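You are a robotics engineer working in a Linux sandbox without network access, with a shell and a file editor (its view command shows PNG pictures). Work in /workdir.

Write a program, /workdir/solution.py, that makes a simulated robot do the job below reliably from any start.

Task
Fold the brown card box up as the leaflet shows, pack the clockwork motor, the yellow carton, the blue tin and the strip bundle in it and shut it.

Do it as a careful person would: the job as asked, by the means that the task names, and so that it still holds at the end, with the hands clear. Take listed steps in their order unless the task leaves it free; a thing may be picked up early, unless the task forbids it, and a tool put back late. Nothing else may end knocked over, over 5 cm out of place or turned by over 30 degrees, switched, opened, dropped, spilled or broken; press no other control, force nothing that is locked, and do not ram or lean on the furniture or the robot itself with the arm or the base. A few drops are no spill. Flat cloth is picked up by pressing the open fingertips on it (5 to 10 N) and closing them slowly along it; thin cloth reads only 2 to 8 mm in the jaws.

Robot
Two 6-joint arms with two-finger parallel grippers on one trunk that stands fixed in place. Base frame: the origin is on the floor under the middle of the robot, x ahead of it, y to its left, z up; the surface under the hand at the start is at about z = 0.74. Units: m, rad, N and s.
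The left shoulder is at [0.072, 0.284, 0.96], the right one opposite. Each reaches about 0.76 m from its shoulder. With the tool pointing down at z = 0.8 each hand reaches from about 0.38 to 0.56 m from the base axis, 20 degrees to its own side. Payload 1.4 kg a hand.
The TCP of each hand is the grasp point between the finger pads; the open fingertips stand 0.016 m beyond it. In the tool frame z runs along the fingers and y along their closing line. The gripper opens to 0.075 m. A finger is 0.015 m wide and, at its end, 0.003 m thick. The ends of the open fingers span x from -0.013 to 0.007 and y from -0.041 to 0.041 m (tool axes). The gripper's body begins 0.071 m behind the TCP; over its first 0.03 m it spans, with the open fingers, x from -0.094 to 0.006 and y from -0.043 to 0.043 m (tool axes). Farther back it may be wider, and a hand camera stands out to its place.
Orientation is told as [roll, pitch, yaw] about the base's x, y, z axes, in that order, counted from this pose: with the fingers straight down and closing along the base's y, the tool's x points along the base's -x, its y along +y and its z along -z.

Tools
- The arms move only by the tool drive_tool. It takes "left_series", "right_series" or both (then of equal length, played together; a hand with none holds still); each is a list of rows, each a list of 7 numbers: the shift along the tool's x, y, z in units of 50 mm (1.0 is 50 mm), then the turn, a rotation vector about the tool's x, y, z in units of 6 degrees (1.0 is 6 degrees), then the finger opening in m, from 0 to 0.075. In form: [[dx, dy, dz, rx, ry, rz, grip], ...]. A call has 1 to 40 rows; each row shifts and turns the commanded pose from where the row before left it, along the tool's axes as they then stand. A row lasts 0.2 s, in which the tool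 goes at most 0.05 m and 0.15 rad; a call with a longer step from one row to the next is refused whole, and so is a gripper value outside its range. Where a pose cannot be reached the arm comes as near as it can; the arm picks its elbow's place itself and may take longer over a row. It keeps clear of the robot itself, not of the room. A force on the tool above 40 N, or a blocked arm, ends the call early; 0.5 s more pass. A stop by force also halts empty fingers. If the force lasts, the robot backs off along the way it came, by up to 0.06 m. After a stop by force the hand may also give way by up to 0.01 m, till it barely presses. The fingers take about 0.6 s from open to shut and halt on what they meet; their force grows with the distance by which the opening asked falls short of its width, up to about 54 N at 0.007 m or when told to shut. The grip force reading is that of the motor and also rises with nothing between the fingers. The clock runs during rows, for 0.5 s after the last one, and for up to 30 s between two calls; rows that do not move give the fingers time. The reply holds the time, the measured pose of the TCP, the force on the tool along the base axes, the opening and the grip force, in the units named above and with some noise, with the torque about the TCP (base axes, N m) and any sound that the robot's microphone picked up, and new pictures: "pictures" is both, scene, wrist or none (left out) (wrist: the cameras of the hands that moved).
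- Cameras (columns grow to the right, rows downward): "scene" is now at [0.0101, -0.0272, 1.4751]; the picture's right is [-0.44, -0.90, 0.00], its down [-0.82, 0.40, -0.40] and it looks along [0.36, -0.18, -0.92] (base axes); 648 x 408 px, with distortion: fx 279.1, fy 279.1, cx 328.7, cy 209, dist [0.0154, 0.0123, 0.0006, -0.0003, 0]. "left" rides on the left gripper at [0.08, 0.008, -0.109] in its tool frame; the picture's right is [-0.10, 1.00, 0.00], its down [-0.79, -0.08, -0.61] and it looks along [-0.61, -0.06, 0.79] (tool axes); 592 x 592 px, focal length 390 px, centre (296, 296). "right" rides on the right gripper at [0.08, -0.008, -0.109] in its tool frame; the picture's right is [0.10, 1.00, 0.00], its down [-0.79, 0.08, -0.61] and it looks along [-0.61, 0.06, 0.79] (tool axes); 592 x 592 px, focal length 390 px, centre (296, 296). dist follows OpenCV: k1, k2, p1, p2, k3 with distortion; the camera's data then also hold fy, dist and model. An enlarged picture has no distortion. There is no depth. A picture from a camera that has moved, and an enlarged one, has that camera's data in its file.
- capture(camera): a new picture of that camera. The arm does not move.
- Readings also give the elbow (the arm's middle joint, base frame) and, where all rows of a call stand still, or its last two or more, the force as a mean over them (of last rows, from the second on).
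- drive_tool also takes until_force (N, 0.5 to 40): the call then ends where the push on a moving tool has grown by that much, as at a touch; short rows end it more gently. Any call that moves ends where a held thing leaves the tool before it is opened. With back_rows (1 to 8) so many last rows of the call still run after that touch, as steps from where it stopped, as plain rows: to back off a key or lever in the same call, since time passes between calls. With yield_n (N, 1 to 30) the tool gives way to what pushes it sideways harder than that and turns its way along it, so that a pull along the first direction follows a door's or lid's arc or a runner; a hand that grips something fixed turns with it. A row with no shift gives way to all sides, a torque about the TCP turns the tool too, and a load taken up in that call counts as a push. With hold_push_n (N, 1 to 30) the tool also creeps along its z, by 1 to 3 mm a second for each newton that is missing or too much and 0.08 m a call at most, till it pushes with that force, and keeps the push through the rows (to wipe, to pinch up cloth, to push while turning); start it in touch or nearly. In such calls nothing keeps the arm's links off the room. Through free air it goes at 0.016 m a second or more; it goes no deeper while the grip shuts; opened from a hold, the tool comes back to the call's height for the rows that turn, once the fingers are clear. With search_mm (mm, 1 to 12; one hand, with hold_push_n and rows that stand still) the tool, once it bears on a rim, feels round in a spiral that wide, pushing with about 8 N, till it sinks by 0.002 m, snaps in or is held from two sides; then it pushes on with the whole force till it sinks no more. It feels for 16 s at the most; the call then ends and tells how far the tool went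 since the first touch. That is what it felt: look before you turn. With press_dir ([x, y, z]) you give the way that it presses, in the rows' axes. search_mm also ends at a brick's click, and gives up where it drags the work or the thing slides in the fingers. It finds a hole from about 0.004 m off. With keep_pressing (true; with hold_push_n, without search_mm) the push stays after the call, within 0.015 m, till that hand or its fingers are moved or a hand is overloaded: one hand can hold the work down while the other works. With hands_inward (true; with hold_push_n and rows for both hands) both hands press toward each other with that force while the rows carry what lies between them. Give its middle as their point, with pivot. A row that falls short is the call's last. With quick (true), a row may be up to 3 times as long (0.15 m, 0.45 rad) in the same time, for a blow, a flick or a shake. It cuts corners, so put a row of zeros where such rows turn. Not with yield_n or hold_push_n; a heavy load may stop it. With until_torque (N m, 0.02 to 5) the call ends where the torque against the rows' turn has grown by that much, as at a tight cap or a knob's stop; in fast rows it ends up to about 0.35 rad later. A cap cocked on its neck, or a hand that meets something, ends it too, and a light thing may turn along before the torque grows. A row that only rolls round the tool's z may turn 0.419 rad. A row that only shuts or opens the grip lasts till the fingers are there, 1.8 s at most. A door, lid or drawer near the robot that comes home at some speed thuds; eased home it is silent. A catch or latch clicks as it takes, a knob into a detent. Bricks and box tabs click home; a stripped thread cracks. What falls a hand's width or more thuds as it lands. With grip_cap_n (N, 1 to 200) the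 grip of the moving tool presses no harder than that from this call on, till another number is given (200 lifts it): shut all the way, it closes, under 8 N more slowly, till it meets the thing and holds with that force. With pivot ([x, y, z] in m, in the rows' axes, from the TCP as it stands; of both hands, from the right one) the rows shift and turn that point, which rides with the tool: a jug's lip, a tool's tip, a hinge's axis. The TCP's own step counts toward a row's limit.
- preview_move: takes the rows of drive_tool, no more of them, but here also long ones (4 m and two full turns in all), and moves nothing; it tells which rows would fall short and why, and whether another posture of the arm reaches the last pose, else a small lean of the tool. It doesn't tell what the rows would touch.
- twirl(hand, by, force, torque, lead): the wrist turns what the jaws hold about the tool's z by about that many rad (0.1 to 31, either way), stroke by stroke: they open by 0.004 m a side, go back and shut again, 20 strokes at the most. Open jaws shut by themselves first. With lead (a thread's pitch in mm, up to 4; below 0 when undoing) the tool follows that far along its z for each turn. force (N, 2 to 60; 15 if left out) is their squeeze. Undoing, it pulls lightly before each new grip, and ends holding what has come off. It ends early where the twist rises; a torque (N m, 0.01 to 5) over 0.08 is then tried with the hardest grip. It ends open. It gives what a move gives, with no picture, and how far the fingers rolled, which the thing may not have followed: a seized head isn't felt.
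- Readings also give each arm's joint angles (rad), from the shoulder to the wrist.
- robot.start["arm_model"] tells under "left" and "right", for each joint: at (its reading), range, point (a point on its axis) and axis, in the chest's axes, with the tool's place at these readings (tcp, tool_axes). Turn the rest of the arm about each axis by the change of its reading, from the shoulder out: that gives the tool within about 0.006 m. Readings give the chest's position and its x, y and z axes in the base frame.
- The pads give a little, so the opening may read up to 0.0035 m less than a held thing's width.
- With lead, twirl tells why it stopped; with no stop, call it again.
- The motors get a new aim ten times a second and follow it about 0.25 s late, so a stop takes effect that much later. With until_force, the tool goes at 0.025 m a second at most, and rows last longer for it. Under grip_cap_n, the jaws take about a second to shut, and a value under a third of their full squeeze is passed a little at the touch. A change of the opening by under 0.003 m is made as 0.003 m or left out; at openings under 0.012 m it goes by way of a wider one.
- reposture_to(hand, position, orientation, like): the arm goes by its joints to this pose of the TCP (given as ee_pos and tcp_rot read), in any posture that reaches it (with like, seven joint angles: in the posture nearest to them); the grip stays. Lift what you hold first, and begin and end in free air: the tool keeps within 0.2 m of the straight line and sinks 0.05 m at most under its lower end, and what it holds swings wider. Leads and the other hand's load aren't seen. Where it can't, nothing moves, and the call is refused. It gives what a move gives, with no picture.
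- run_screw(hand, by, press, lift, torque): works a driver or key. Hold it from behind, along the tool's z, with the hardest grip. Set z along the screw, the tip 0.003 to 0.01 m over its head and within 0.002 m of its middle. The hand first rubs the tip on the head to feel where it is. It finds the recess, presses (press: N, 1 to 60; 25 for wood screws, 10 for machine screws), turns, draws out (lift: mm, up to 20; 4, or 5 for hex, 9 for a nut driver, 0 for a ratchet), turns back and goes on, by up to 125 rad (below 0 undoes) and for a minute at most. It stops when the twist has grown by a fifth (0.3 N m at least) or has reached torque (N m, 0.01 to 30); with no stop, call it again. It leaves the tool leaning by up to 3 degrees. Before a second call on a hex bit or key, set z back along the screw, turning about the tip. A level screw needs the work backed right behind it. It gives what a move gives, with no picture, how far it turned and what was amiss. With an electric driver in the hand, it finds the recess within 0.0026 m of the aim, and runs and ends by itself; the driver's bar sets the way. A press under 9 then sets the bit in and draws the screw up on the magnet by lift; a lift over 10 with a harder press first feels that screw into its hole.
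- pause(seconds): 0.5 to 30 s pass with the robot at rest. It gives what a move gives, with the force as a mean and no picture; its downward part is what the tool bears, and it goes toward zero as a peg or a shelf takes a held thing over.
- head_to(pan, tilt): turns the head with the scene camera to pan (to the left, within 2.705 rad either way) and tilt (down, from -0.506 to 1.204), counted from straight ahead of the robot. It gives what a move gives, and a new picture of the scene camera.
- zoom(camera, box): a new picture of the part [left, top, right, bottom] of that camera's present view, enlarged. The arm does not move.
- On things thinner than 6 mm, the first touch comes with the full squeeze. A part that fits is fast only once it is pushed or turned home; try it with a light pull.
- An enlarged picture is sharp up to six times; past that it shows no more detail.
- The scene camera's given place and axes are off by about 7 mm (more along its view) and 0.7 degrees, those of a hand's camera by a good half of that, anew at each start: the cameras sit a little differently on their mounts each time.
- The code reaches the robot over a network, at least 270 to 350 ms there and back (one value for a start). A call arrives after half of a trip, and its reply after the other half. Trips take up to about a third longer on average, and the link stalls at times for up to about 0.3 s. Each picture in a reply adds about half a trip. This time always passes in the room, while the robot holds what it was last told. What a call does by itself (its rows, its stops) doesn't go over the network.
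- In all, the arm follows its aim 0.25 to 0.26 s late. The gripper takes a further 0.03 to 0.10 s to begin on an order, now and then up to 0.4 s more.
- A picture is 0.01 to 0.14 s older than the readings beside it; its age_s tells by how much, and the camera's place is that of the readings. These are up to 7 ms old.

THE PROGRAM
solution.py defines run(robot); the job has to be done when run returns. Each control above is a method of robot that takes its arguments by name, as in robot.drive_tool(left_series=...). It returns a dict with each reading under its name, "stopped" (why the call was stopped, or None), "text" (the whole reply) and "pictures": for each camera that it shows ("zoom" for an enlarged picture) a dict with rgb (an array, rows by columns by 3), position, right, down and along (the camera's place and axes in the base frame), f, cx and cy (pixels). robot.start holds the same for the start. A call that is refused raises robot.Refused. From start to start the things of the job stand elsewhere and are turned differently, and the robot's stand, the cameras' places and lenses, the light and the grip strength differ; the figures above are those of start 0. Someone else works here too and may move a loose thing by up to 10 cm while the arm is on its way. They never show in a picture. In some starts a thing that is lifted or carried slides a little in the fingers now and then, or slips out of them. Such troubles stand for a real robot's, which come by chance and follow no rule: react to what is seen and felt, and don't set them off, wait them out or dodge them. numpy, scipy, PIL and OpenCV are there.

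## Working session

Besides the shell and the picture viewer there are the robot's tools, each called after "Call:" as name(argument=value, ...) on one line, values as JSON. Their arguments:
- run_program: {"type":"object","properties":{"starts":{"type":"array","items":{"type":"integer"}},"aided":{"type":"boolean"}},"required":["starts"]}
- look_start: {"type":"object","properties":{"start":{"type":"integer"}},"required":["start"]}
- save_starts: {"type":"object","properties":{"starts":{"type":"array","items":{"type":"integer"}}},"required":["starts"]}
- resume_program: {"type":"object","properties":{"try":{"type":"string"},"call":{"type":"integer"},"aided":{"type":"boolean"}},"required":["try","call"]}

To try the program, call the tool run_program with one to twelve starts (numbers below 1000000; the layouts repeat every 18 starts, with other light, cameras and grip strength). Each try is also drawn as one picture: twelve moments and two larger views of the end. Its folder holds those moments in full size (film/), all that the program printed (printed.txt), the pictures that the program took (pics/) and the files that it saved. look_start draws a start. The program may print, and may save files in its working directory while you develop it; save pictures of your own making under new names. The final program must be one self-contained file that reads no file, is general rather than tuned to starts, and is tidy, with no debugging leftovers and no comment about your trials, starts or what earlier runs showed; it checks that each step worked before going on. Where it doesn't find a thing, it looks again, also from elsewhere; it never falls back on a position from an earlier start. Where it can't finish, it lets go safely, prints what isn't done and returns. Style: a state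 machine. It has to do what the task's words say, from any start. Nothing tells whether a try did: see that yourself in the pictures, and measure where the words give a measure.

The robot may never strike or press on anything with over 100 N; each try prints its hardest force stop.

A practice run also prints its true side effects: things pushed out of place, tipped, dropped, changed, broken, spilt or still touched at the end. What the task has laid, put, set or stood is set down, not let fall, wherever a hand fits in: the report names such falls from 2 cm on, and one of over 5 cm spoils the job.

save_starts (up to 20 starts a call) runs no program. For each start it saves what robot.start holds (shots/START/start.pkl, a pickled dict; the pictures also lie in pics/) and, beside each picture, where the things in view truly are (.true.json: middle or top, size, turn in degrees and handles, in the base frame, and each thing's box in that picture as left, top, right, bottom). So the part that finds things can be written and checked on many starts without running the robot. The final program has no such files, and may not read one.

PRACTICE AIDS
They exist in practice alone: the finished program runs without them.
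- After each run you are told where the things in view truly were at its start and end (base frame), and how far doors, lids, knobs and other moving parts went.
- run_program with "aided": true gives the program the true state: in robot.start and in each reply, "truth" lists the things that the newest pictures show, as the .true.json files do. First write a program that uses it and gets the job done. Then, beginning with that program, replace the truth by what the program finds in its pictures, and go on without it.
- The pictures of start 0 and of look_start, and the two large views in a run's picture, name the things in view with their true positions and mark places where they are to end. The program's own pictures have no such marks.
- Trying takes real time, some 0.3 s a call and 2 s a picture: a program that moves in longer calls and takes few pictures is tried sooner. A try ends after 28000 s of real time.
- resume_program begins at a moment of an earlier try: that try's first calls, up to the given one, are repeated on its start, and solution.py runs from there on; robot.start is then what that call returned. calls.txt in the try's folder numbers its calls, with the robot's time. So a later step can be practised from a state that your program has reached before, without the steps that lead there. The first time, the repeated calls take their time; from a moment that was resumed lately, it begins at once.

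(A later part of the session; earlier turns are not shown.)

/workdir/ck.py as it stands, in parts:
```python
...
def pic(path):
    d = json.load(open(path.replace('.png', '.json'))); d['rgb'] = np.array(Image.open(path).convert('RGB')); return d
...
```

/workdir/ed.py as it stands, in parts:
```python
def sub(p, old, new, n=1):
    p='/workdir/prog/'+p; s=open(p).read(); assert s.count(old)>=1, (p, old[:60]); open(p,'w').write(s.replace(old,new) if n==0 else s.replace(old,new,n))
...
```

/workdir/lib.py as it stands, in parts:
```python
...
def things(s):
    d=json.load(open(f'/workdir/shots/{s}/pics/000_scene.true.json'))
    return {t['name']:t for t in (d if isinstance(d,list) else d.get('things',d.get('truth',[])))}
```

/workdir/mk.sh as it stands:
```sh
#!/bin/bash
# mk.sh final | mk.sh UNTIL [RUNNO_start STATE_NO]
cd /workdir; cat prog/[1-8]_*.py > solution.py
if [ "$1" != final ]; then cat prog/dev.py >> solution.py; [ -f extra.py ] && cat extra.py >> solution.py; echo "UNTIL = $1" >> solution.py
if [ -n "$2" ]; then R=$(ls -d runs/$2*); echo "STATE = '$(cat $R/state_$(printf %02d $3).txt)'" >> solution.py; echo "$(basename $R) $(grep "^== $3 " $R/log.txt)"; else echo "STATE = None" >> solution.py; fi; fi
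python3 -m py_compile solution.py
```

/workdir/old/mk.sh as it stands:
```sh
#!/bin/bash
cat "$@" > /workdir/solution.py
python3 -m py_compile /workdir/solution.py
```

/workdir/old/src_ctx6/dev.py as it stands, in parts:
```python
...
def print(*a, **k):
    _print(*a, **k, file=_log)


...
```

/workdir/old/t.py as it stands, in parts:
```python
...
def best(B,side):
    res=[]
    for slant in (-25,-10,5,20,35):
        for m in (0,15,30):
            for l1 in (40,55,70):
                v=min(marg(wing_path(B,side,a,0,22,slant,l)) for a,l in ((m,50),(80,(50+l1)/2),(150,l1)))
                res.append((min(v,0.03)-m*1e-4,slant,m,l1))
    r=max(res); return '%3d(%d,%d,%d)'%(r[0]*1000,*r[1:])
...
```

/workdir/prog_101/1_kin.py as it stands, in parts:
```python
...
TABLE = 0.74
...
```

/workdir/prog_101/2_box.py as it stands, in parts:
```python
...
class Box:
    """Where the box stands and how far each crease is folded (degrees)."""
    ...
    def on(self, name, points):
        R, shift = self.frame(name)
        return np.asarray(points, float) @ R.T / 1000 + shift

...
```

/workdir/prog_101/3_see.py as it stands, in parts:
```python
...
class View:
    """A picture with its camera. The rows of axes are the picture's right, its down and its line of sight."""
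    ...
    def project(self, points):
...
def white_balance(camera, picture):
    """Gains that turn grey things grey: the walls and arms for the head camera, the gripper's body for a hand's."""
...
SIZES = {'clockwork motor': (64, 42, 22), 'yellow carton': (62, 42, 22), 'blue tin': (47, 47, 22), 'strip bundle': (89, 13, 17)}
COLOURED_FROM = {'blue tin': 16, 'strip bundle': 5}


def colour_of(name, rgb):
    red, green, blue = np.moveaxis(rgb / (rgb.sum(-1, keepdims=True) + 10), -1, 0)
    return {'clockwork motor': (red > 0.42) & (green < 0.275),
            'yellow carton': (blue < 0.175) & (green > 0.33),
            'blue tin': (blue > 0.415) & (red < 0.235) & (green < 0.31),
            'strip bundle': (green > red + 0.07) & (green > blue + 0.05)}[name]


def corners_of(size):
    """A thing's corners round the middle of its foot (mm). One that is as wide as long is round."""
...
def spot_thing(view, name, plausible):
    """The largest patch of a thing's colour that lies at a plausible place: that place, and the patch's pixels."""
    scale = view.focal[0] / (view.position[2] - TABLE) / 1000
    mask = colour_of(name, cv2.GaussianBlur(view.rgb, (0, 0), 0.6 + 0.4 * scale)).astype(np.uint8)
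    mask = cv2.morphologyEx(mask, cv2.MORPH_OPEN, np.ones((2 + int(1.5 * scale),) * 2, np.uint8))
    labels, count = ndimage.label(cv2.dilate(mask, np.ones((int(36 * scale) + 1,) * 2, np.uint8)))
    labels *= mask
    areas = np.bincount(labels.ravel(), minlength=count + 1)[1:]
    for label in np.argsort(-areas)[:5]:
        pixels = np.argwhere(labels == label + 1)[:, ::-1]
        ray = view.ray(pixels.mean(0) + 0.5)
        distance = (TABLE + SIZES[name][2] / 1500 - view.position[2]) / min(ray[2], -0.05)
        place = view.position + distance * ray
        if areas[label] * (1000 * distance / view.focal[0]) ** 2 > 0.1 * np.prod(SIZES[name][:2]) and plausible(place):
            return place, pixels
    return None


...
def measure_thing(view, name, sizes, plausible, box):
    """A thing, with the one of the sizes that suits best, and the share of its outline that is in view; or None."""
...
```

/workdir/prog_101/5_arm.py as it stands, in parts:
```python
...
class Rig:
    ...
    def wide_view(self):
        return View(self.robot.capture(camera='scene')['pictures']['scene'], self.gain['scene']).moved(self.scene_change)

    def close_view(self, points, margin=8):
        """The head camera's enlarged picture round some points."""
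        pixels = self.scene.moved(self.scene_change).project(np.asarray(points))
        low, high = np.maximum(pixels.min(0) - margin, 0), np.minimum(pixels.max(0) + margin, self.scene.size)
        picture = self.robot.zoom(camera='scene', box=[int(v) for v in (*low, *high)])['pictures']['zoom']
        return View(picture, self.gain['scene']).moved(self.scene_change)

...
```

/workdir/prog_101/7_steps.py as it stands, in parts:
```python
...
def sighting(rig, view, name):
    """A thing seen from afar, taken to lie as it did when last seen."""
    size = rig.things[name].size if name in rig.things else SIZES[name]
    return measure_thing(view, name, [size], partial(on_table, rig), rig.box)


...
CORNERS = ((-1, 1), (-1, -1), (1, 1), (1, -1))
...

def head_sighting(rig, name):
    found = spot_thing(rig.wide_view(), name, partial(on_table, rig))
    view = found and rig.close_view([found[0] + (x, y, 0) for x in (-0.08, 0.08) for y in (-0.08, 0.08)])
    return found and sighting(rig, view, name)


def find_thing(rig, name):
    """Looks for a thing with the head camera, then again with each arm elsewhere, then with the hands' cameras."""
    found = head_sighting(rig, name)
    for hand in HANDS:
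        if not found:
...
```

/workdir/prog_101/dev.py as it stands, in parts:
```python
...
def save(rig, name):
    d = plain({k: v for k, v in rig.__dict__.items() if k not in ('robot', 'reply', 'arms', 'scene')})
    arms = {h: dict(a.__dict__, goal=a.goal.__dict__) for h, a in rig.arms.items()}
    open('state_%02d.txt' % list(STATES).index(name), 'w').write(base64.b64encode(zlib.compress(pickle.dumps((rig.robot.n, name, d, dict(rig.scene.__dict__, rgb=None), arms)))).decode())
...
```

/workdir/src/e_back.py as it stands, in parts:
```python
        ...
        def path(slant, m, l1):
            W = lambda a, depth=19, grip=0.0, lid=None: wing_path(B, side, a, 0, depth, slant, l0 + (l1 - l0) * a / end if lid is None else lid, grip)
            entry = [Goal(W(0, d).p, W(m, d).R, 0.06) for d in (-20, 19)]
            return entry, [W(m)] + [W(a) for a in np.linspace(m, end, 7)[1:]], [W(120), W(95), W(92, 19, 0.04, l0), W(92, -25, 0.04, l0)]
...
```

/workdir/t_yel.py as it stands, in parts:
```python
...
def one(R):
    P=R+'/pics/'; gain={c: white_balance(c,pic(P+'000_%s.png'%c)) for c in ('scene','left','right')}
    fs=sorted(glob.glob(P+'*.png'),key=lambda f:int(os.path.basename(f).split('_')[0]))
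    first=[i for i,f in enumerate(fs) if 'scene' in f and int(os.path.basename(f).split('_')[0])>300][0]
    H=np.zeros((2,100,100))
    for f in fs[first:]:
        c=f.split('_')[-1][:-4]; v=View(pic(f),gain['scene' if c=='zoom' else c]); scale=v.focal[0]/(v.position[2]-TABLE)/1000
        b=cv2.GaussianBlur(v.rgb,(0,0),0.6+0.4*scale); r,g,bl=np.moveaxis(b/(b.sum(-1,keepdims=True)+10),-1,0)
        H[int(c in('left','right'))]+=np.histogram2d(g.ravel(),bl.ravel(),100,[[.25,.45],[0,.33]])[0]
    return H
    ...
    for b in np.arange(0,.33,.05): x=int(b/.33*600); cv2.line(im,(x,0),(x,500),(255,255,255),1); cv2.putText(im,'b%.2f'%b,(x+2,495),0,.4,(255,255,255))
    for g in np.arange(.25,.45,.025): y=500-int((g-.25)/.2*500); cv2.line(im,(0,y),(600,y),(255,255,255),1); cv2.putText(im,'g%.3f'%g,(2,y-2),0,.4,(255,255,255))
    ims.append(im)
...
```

View /tmp/m.png

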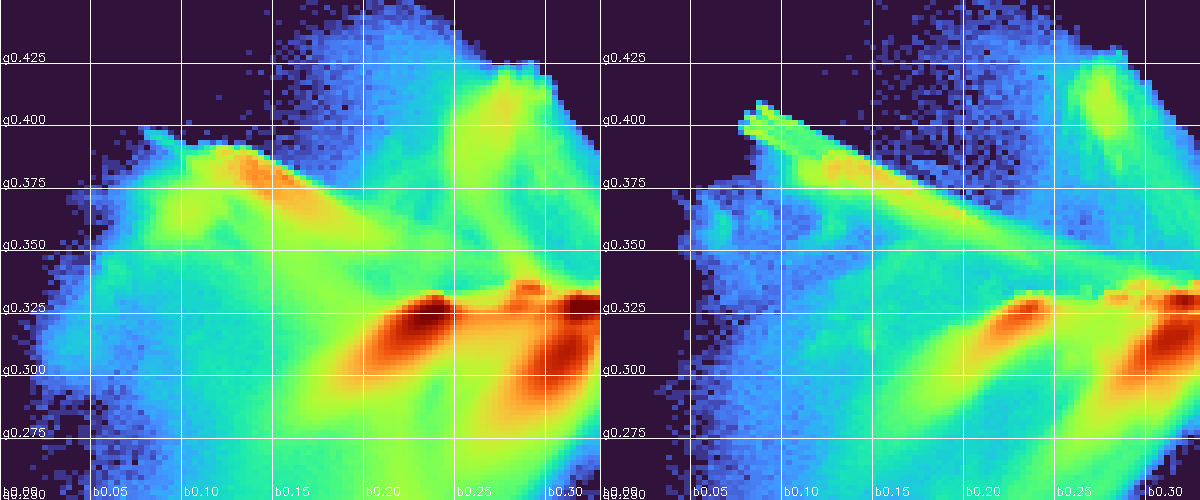

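```bash
cd /workdir && python3 - <<'E'
from ed import sub
sub('3_see.py', """(blue < 0.175) & (green > 0.33),""", """(blue < 0.23) & (red > green) & (green > np.interp(blue, (0.17, 0.23), (0.33, 0.346))),""")
sub('3_see.py', """COLOURED_FROM = {'blue tin': 16, 'strip bundle': 5}
""", """COLOURED_FROM = {'blue tin': 16, 'strip bundle': 5}
# A thing's patch of colour (mm): its least area, the thinnest streak that belongs to it, and the widest gap between its parts.
PATCHES = {'clockwork motor': (130, 0.5, 36), 'yellow carton': (400, 1.5, 8), 'blue tin': (220, 1.5, 36), 'strip bundle': (115, 1.5, 36)}
""")
sub('3_see.py', """    scale = view.focal[0] / (view.position[2] - TABLE) / 1000
    mask = colour_of""", """    scale, (least_area, streak, gap) = view.focal[0] / (view.position[2] - TABLE) / 1000, PATCHES[name]
    mask = colour_of""")
sub('3_see.py', "int(1.5 * scale)", "int(streak * scale)")
sub('3_see.py', "int(36 * scale)", "int(gap * scale)")
sub('3_see.py', "> 0.1 * np.prod(SIZES[name][:2]) and", "> least_area and")
E
cat > t_close.py <<'E'
from ck import *
from multiprocessing import Pool
def one(R):
    P=R+'/pics/'; gain={c: white_balance(c,pic(P+'000_%s.png'%c)) for c in ('scene','left','right')}
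    fs=sorted(glob.glob(P+'*.png'),key=lambda f:int(os.path.basename(f).split('_')[0]))
    first=[i for i,f in enumerate(fs) if 'scene' in f and int(os.path.basename(f).split('_')[0])>300]
    out=[]
    for i in range(first[0] if first else len(fs),len(fs)):
        f=fs[i]; c=f.split('_')[-1][:-4]
        if c=='scene' or (c=='zoom' and 'scene' not in fs[i-1]): continue
        v=View(pic(f),gain['scene' if c=='zoom' else c]); aim=v.size/2 if c=='zoom' else np.array([296,170]); best=None
        for n in SIZES:
            s=spot_thing(v,n,lambda p: np.linalg.norm(v.project(p)-aim)<110)
            if s and (best is None or np.linalg.norm(s[1].mean(0)-aim)<best[0]): best=(np.linalg.norm(s[1].mean(0)-aim),n,s)
        if best is None: out.append(('none',c=='zoom',f,0,0,0)); continue
        _,n,(p,px)=best
        B=Box(5,5,0); 
        global screens
        screens=lambda *a:[np.array([[5,5,0],[5,5.1,0],[5.1,5,0.]])]
        m=measure_thing(v,n,[SIZES[n]],lambda q: np.linalg.norm(q-p)<.001,B)
        hull=cv2.contourArea(cv2.convexHull(px.astype(np.int32))); cs=corners_of(SIZES[n]); cs[::2,2]=COLOURED_FROM.get(n,0)
        whole=cv2.contourArea(cv2.convexHull(v.project(m[0].on('base',cs)).astype(np.float32)))
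        out.append((n,c=='zoom',f,m[1],len(px)/whole,hull/whole))
    return out
with Pool(8) as p: res=sum(p.map(one,sorted(sum((glob.glob('runs/%s_*'%r) for r in sys.argv[1:]),[]))),[])
nm=lambda f: f.split('/')[1].replace('_start','/')+'/'+os.path.basename(f)[:-4]
for n in [*SIZES,'none']:
    for z in (0,1):
        r=[x for x in res if x[0]==n and x[1]==z]
        if not r: continue
        print(n,'zoom' if z else 'hand',len(r),'median',np.median([x[3:] for x in r],0))
        print('   low ',['%s %.2f %.2f'%(nm(x[2]),x[3],x[4]) for x in sorted(r,key=lambda x:x[3])[:4]])
        print('   high',['%s %.2f'%(nm(x[2]),x[5]) for x in sorted(r,key=lambda x:-x[5])[:3]])
E
python3 t_close.py 094 101
```

```text
clockwork motor hand 34 median [0.989 0.899 0.985]
   low  ['101/126/517_right 0.57 0.11', '101/126/515_right 0.58 0.11', '101/126/580_right 0.78 0.43', '101/126/549_right 0.84 0.54']
   high ['101/126/545_right 1.45', '101/126/547_right 1.36', '101/126/610_right 1.18']
clockwork motor zoom 51 median [0.969 0.901 0.959]
   low  ['094/123/443_zoom 0.77 0.71', '101/126/513_zoom 0.84 0.57', '094/119/466_zoom 0.91 0.91', '101/140/531_zoom 0.92 0.90']
   high ['101/128/486_zoom 1.05', '101/139/492_zoom 1.05', '094/121/494_zoom 1.04']
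yellow carton hand 31 median [0.955 0.94  0.938]
   low  ['101/126/582_right 0.52 0.16', '101/126/551_right 0.52 0.17', '101/126/612_right 0.53 0.16', '094/120/479_left 0.89 0.85']
   high ['101/128/491_left 1.26', '094/110/493_left 1.19', '094/110/489_left 1.19']
yellow carton zoom 46 median [0.992 0.986 0.989]
   low  ['094/120/493_zoom 0.68 0.74', '094/111/504_zoom 0.90 0.88', '101/136/489_zoom 0.93 0.92', '094/111/489_zoom 0.94 0.93']
   high ['101/132/508_zoom 1.07', '101/128/504_zoom 1.06', '094/108/517_zoom 1.05']
blue tin hand 28 median [1.02  0.82  1.031]
   low  ['101/133/494_left 0.98 0.77', '094/119/489_left 0.99 0.78', '094/120/498_left 1.00 0.79', '094/117/488_left 1.00 0.80']
   high ['101/136/494_left 1.15', '094/116/494_left 1.14', '094/109/506_left 1.11']
blue tin zoom 47 median [1.018 0.832 1.022]
   low  ['101/135/504_zoom 0.96 0.74', '101/142/542_zoom 0.96 0.74', '101/136/507_zoom 0.97 0.76', '101/140/567_zoom 0.97 0.75']
   high ['094/121/515_zoom 1.10', '101/130/478_zoom 1.09', '101/130/491_zoom 1.09']
strip bundle hand 29 median [0.954 0.681 0.919]
   low  ['101/142/547_right 0.84 0.59', '094/121/535_right 0.85 0.58', '101/139/548_right 0.88 0.60', '094/124/550_right 0.89 0.61']
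   high ['101/140/587_left 1.11', '101/132/531_right 1.03', '094/121/549_right 1.03']
strip bundle zoom 55 median [0.784 0.538 0.757]
   low  ['101/139/531_zoom 0.27 0.28', '094/121/533_zoom 0.28 0.28', '094/121/590_zoom 0.29 0.29', '094/121/547_zoom 0.29 0.29']
   high ['101/134/529_zoom 1.08', '101/139/546_zoom 1.07', '101/133/510_zoom 1.05']
none hand 10 median [0. 0. 0.]
   low  ['094/120/475_left 0.00 0.00', '094/121/562_right 0.00 0.00', '094/121/572_right 0.00 0.00', '094/121/582_right 0.00 0.00']
   high ['094/120/475_left 0.00', '094/121/562_right 0.00', '094/121/572_right 0.00']
```

```bash
cd /workdir && cat > t_show.py <<'E'
from ck import *
tiles=[]
for a in sys.argv[1:]:
    r,s,f,n=a.split('/'); P='runs/%s_start%s/pics/'%(r,s); c=f.split('_')[1]; c='scene' if c=='zoom' else c
    v=View(pic(P+f+'.png'),white_balance(c,pic(P+'000_%s.png'%c))); name=[k for k in SIZES if n in k][0]
    im=v.rgb.clip(0,255).astype(np.uint8); sp=spot_thing(v,name,lambda p: .1<p[0]<.7)
    if sp:
        px=sp[1]; im[px[:,1],px[:,0]]=im[px[:,1],px[:,0]]//2+[0,120,120]; cv2.polylines(im,[cv2.convexHull(px.astype(np.int32))],True,(255,255,255)); m=px.mean(0)
    else: m=v.size/2
    t=cv2.getRectSubPix(im,(300,300),tuple(map(float,m))); cv2.putText(t,a,(2,12),0,.4,(255,255,0)); tiles.append(t)
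while len(tiles)%4: tiles.append(0*tiles[0])
Image.fromarray(np.vstack([np.hstack(tiles[i:i+4]) for i in range(0,len(tiles),4)])).save('/tmp/m.png')
E
python3 t_show.py 101/128/491_left/carton 094/110/493_left/carton 094/120/493_zoom/carton 094/123/443_zoom/motor 101/126/545_right/motor 101/126/547_right/motor 101/126/528_zoom/motor 101/139/531_zoom/bundle
```

```text
(no output)
```

View /tmp/m.png

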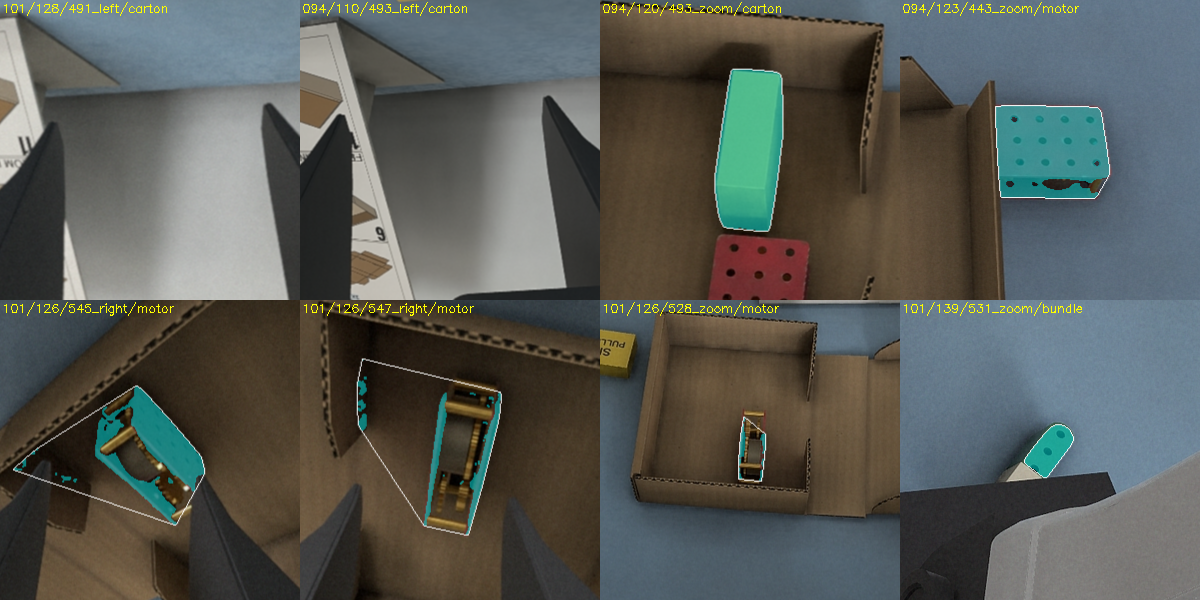

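```bash
cd /workdir && sed -e 's/np.histogram2d(g.ravel(),bl.ravel(),100,\[\[.25,.45\]/np.histogram2d(g[r>.42],bl[r>.42],100,[[.13,.33]/' -e 's/np.arange(.25,.45,.025): y=500-int((g-.25)/np.arange(.15,.33,.025): y=500-int((g-.13)/' t_yel.py | head -n -4 > t_red.py && python3 t_red.py
```

```text
(no output)
```

View /tmp/m.png

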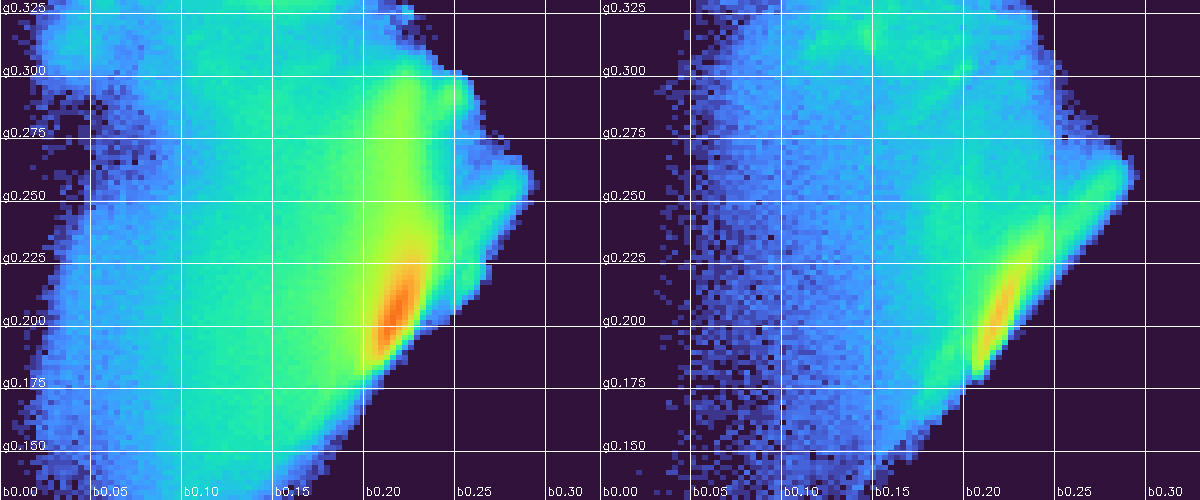

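```bash
cd /workdir && python3 - <<'E'
from ed import sub
sub('3_see.py', "(red > 0.42) & (green < 0.275),", "(red > 0.42) & (green < 0.275) & (green < blue + 0.08),")
sub('3_see.py', "(130, 0.5, 36)", "(130, 0.5, 28)")
sub('7_steps.py', '''def head_sighting(rig, name):
    found = spot_thing(rig.wide_view(), name, partial(on_table, rig))
    view = found and rig.close_view([found[0] + (x, y, 0) for x in (-0.08, 0.08) for y in (-0.08, 0.08)])
    return found and sighting(rig, view, name)
''', '''def head_sighting(rig, name):
    """Enlarges the place where the head camera shows the thing's colour; failing that, the tray and the thing's last place."""
    patch = spot_thing(rig.wide_view(), name, partial(on_table, rig))
    places = [(patch[0], 0.08)] if patch else []
    places += [(known.origin, 0.1) for known in (rig.box, rig.things.get(name)) if known]
    for place, reach in places:
        if found := sighting(rig, rig.close_view([place + (reach * x, reach * y, 0) for x, y in CORNERS]), name):
            return found
    return None
''')
E
grep -n "CORNERS =" prog/*.py
python3 t_show.py 101/126/545_right/motor 101/126/547_right/motor 101/126/528_zoom/motor 101/126/563_zoom/motor 101/126/515_right/motor 101/126/517_right/motor 101/126/610_right/motor 101/126/513_zoom/motor; python3 t_close.py 094 101 | head -6
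```

```text
prog/7_steps.py:727:CORNERS = ((-1, 1), (-1, -1), (1, 1), (1, -1))
clockwork motor hand 33 median [0.982 0.899 0.974]
   low  ['101/126/517_right 0.57 0.11', '101/126/515_right 0.58 0.11', '101/126/580_right 0.78 0.37', '101/126/545_right 0.83 0.40']
   high ['101/132/477_right 1.09', '094/110/471_right 1.08', '094/123/447_right 1.05']
clockwork motor zoom 51 median [0.969 0.877 0.956]
   low  ['094/123/443_zoom 0.77 0.70', '101/126/513_zoom 0.83 0.54', '094/119/466_zoom 0.91 0.90', '101/140/531_zoom 0.92 0.88']
   high ['101/128/486_zoom 1.05', '101/139/492_zoom 1.05', '094/121/494_zoom 1.04']
```

View /tmp/m.png

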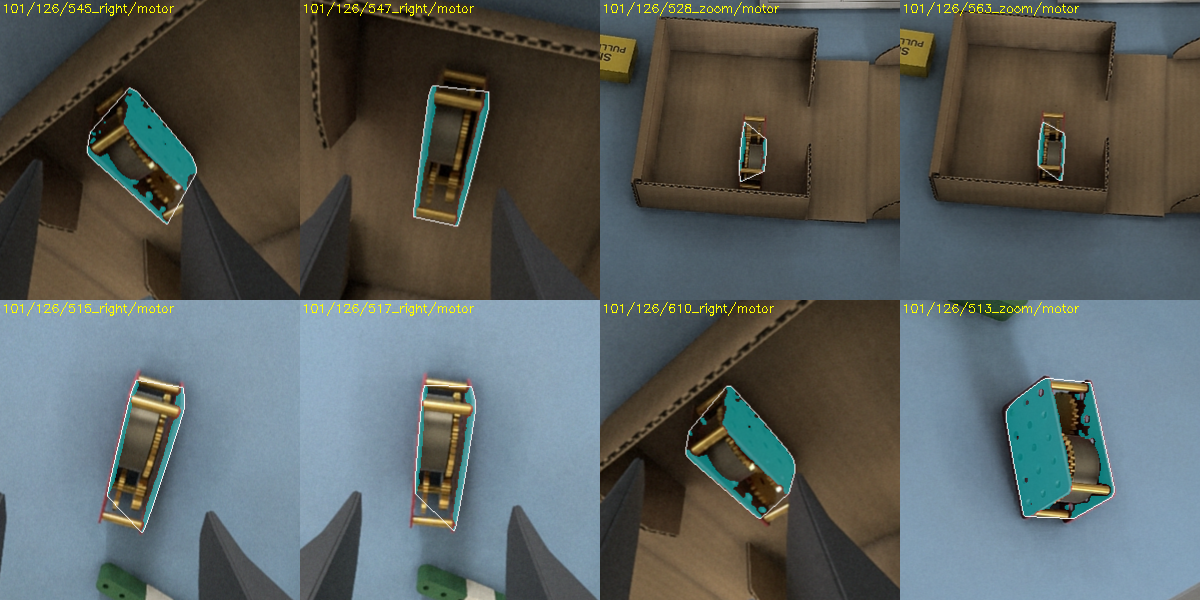

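```bash
cd /workdir && ./mk.sh 99 && cat fails.sh
```

```text
#!/bin/bash
# fails.sh RUNNO : failures with the two moves before each (states < 21)
for R in /workdir/runs/$1_start*; do echo "## $(basename $R) $(grep -c '^== end' $R/log.txt) $(tail -1 $R/printed.txt | cut -c1-60) $(grep '^== [0-9]' $R/log.txt | tail -1 | grep -oE 't[0-9]+$')"
awk -v N=${2:-2} -v M=${3:-99} '/^== /{st=$2} /!FAIL|!EXC|leant/{ if (st<M) {for(i=N;i>=1;i--) if (b[(n-i+1)%9]!="") print "   " b[(n-i+1)%9]; print st ":" $0} ; next} /^ +[.~] /{n++; b[n%9]=$0}' $R/log.txt | sed -E 's/-0([] ])/0\1/g; s/ +/ /g; s/a move was cut short: //; s/the force on the tool passed its limit//' | cut -c1-${W:-140} | head -${H:-12}; done
```

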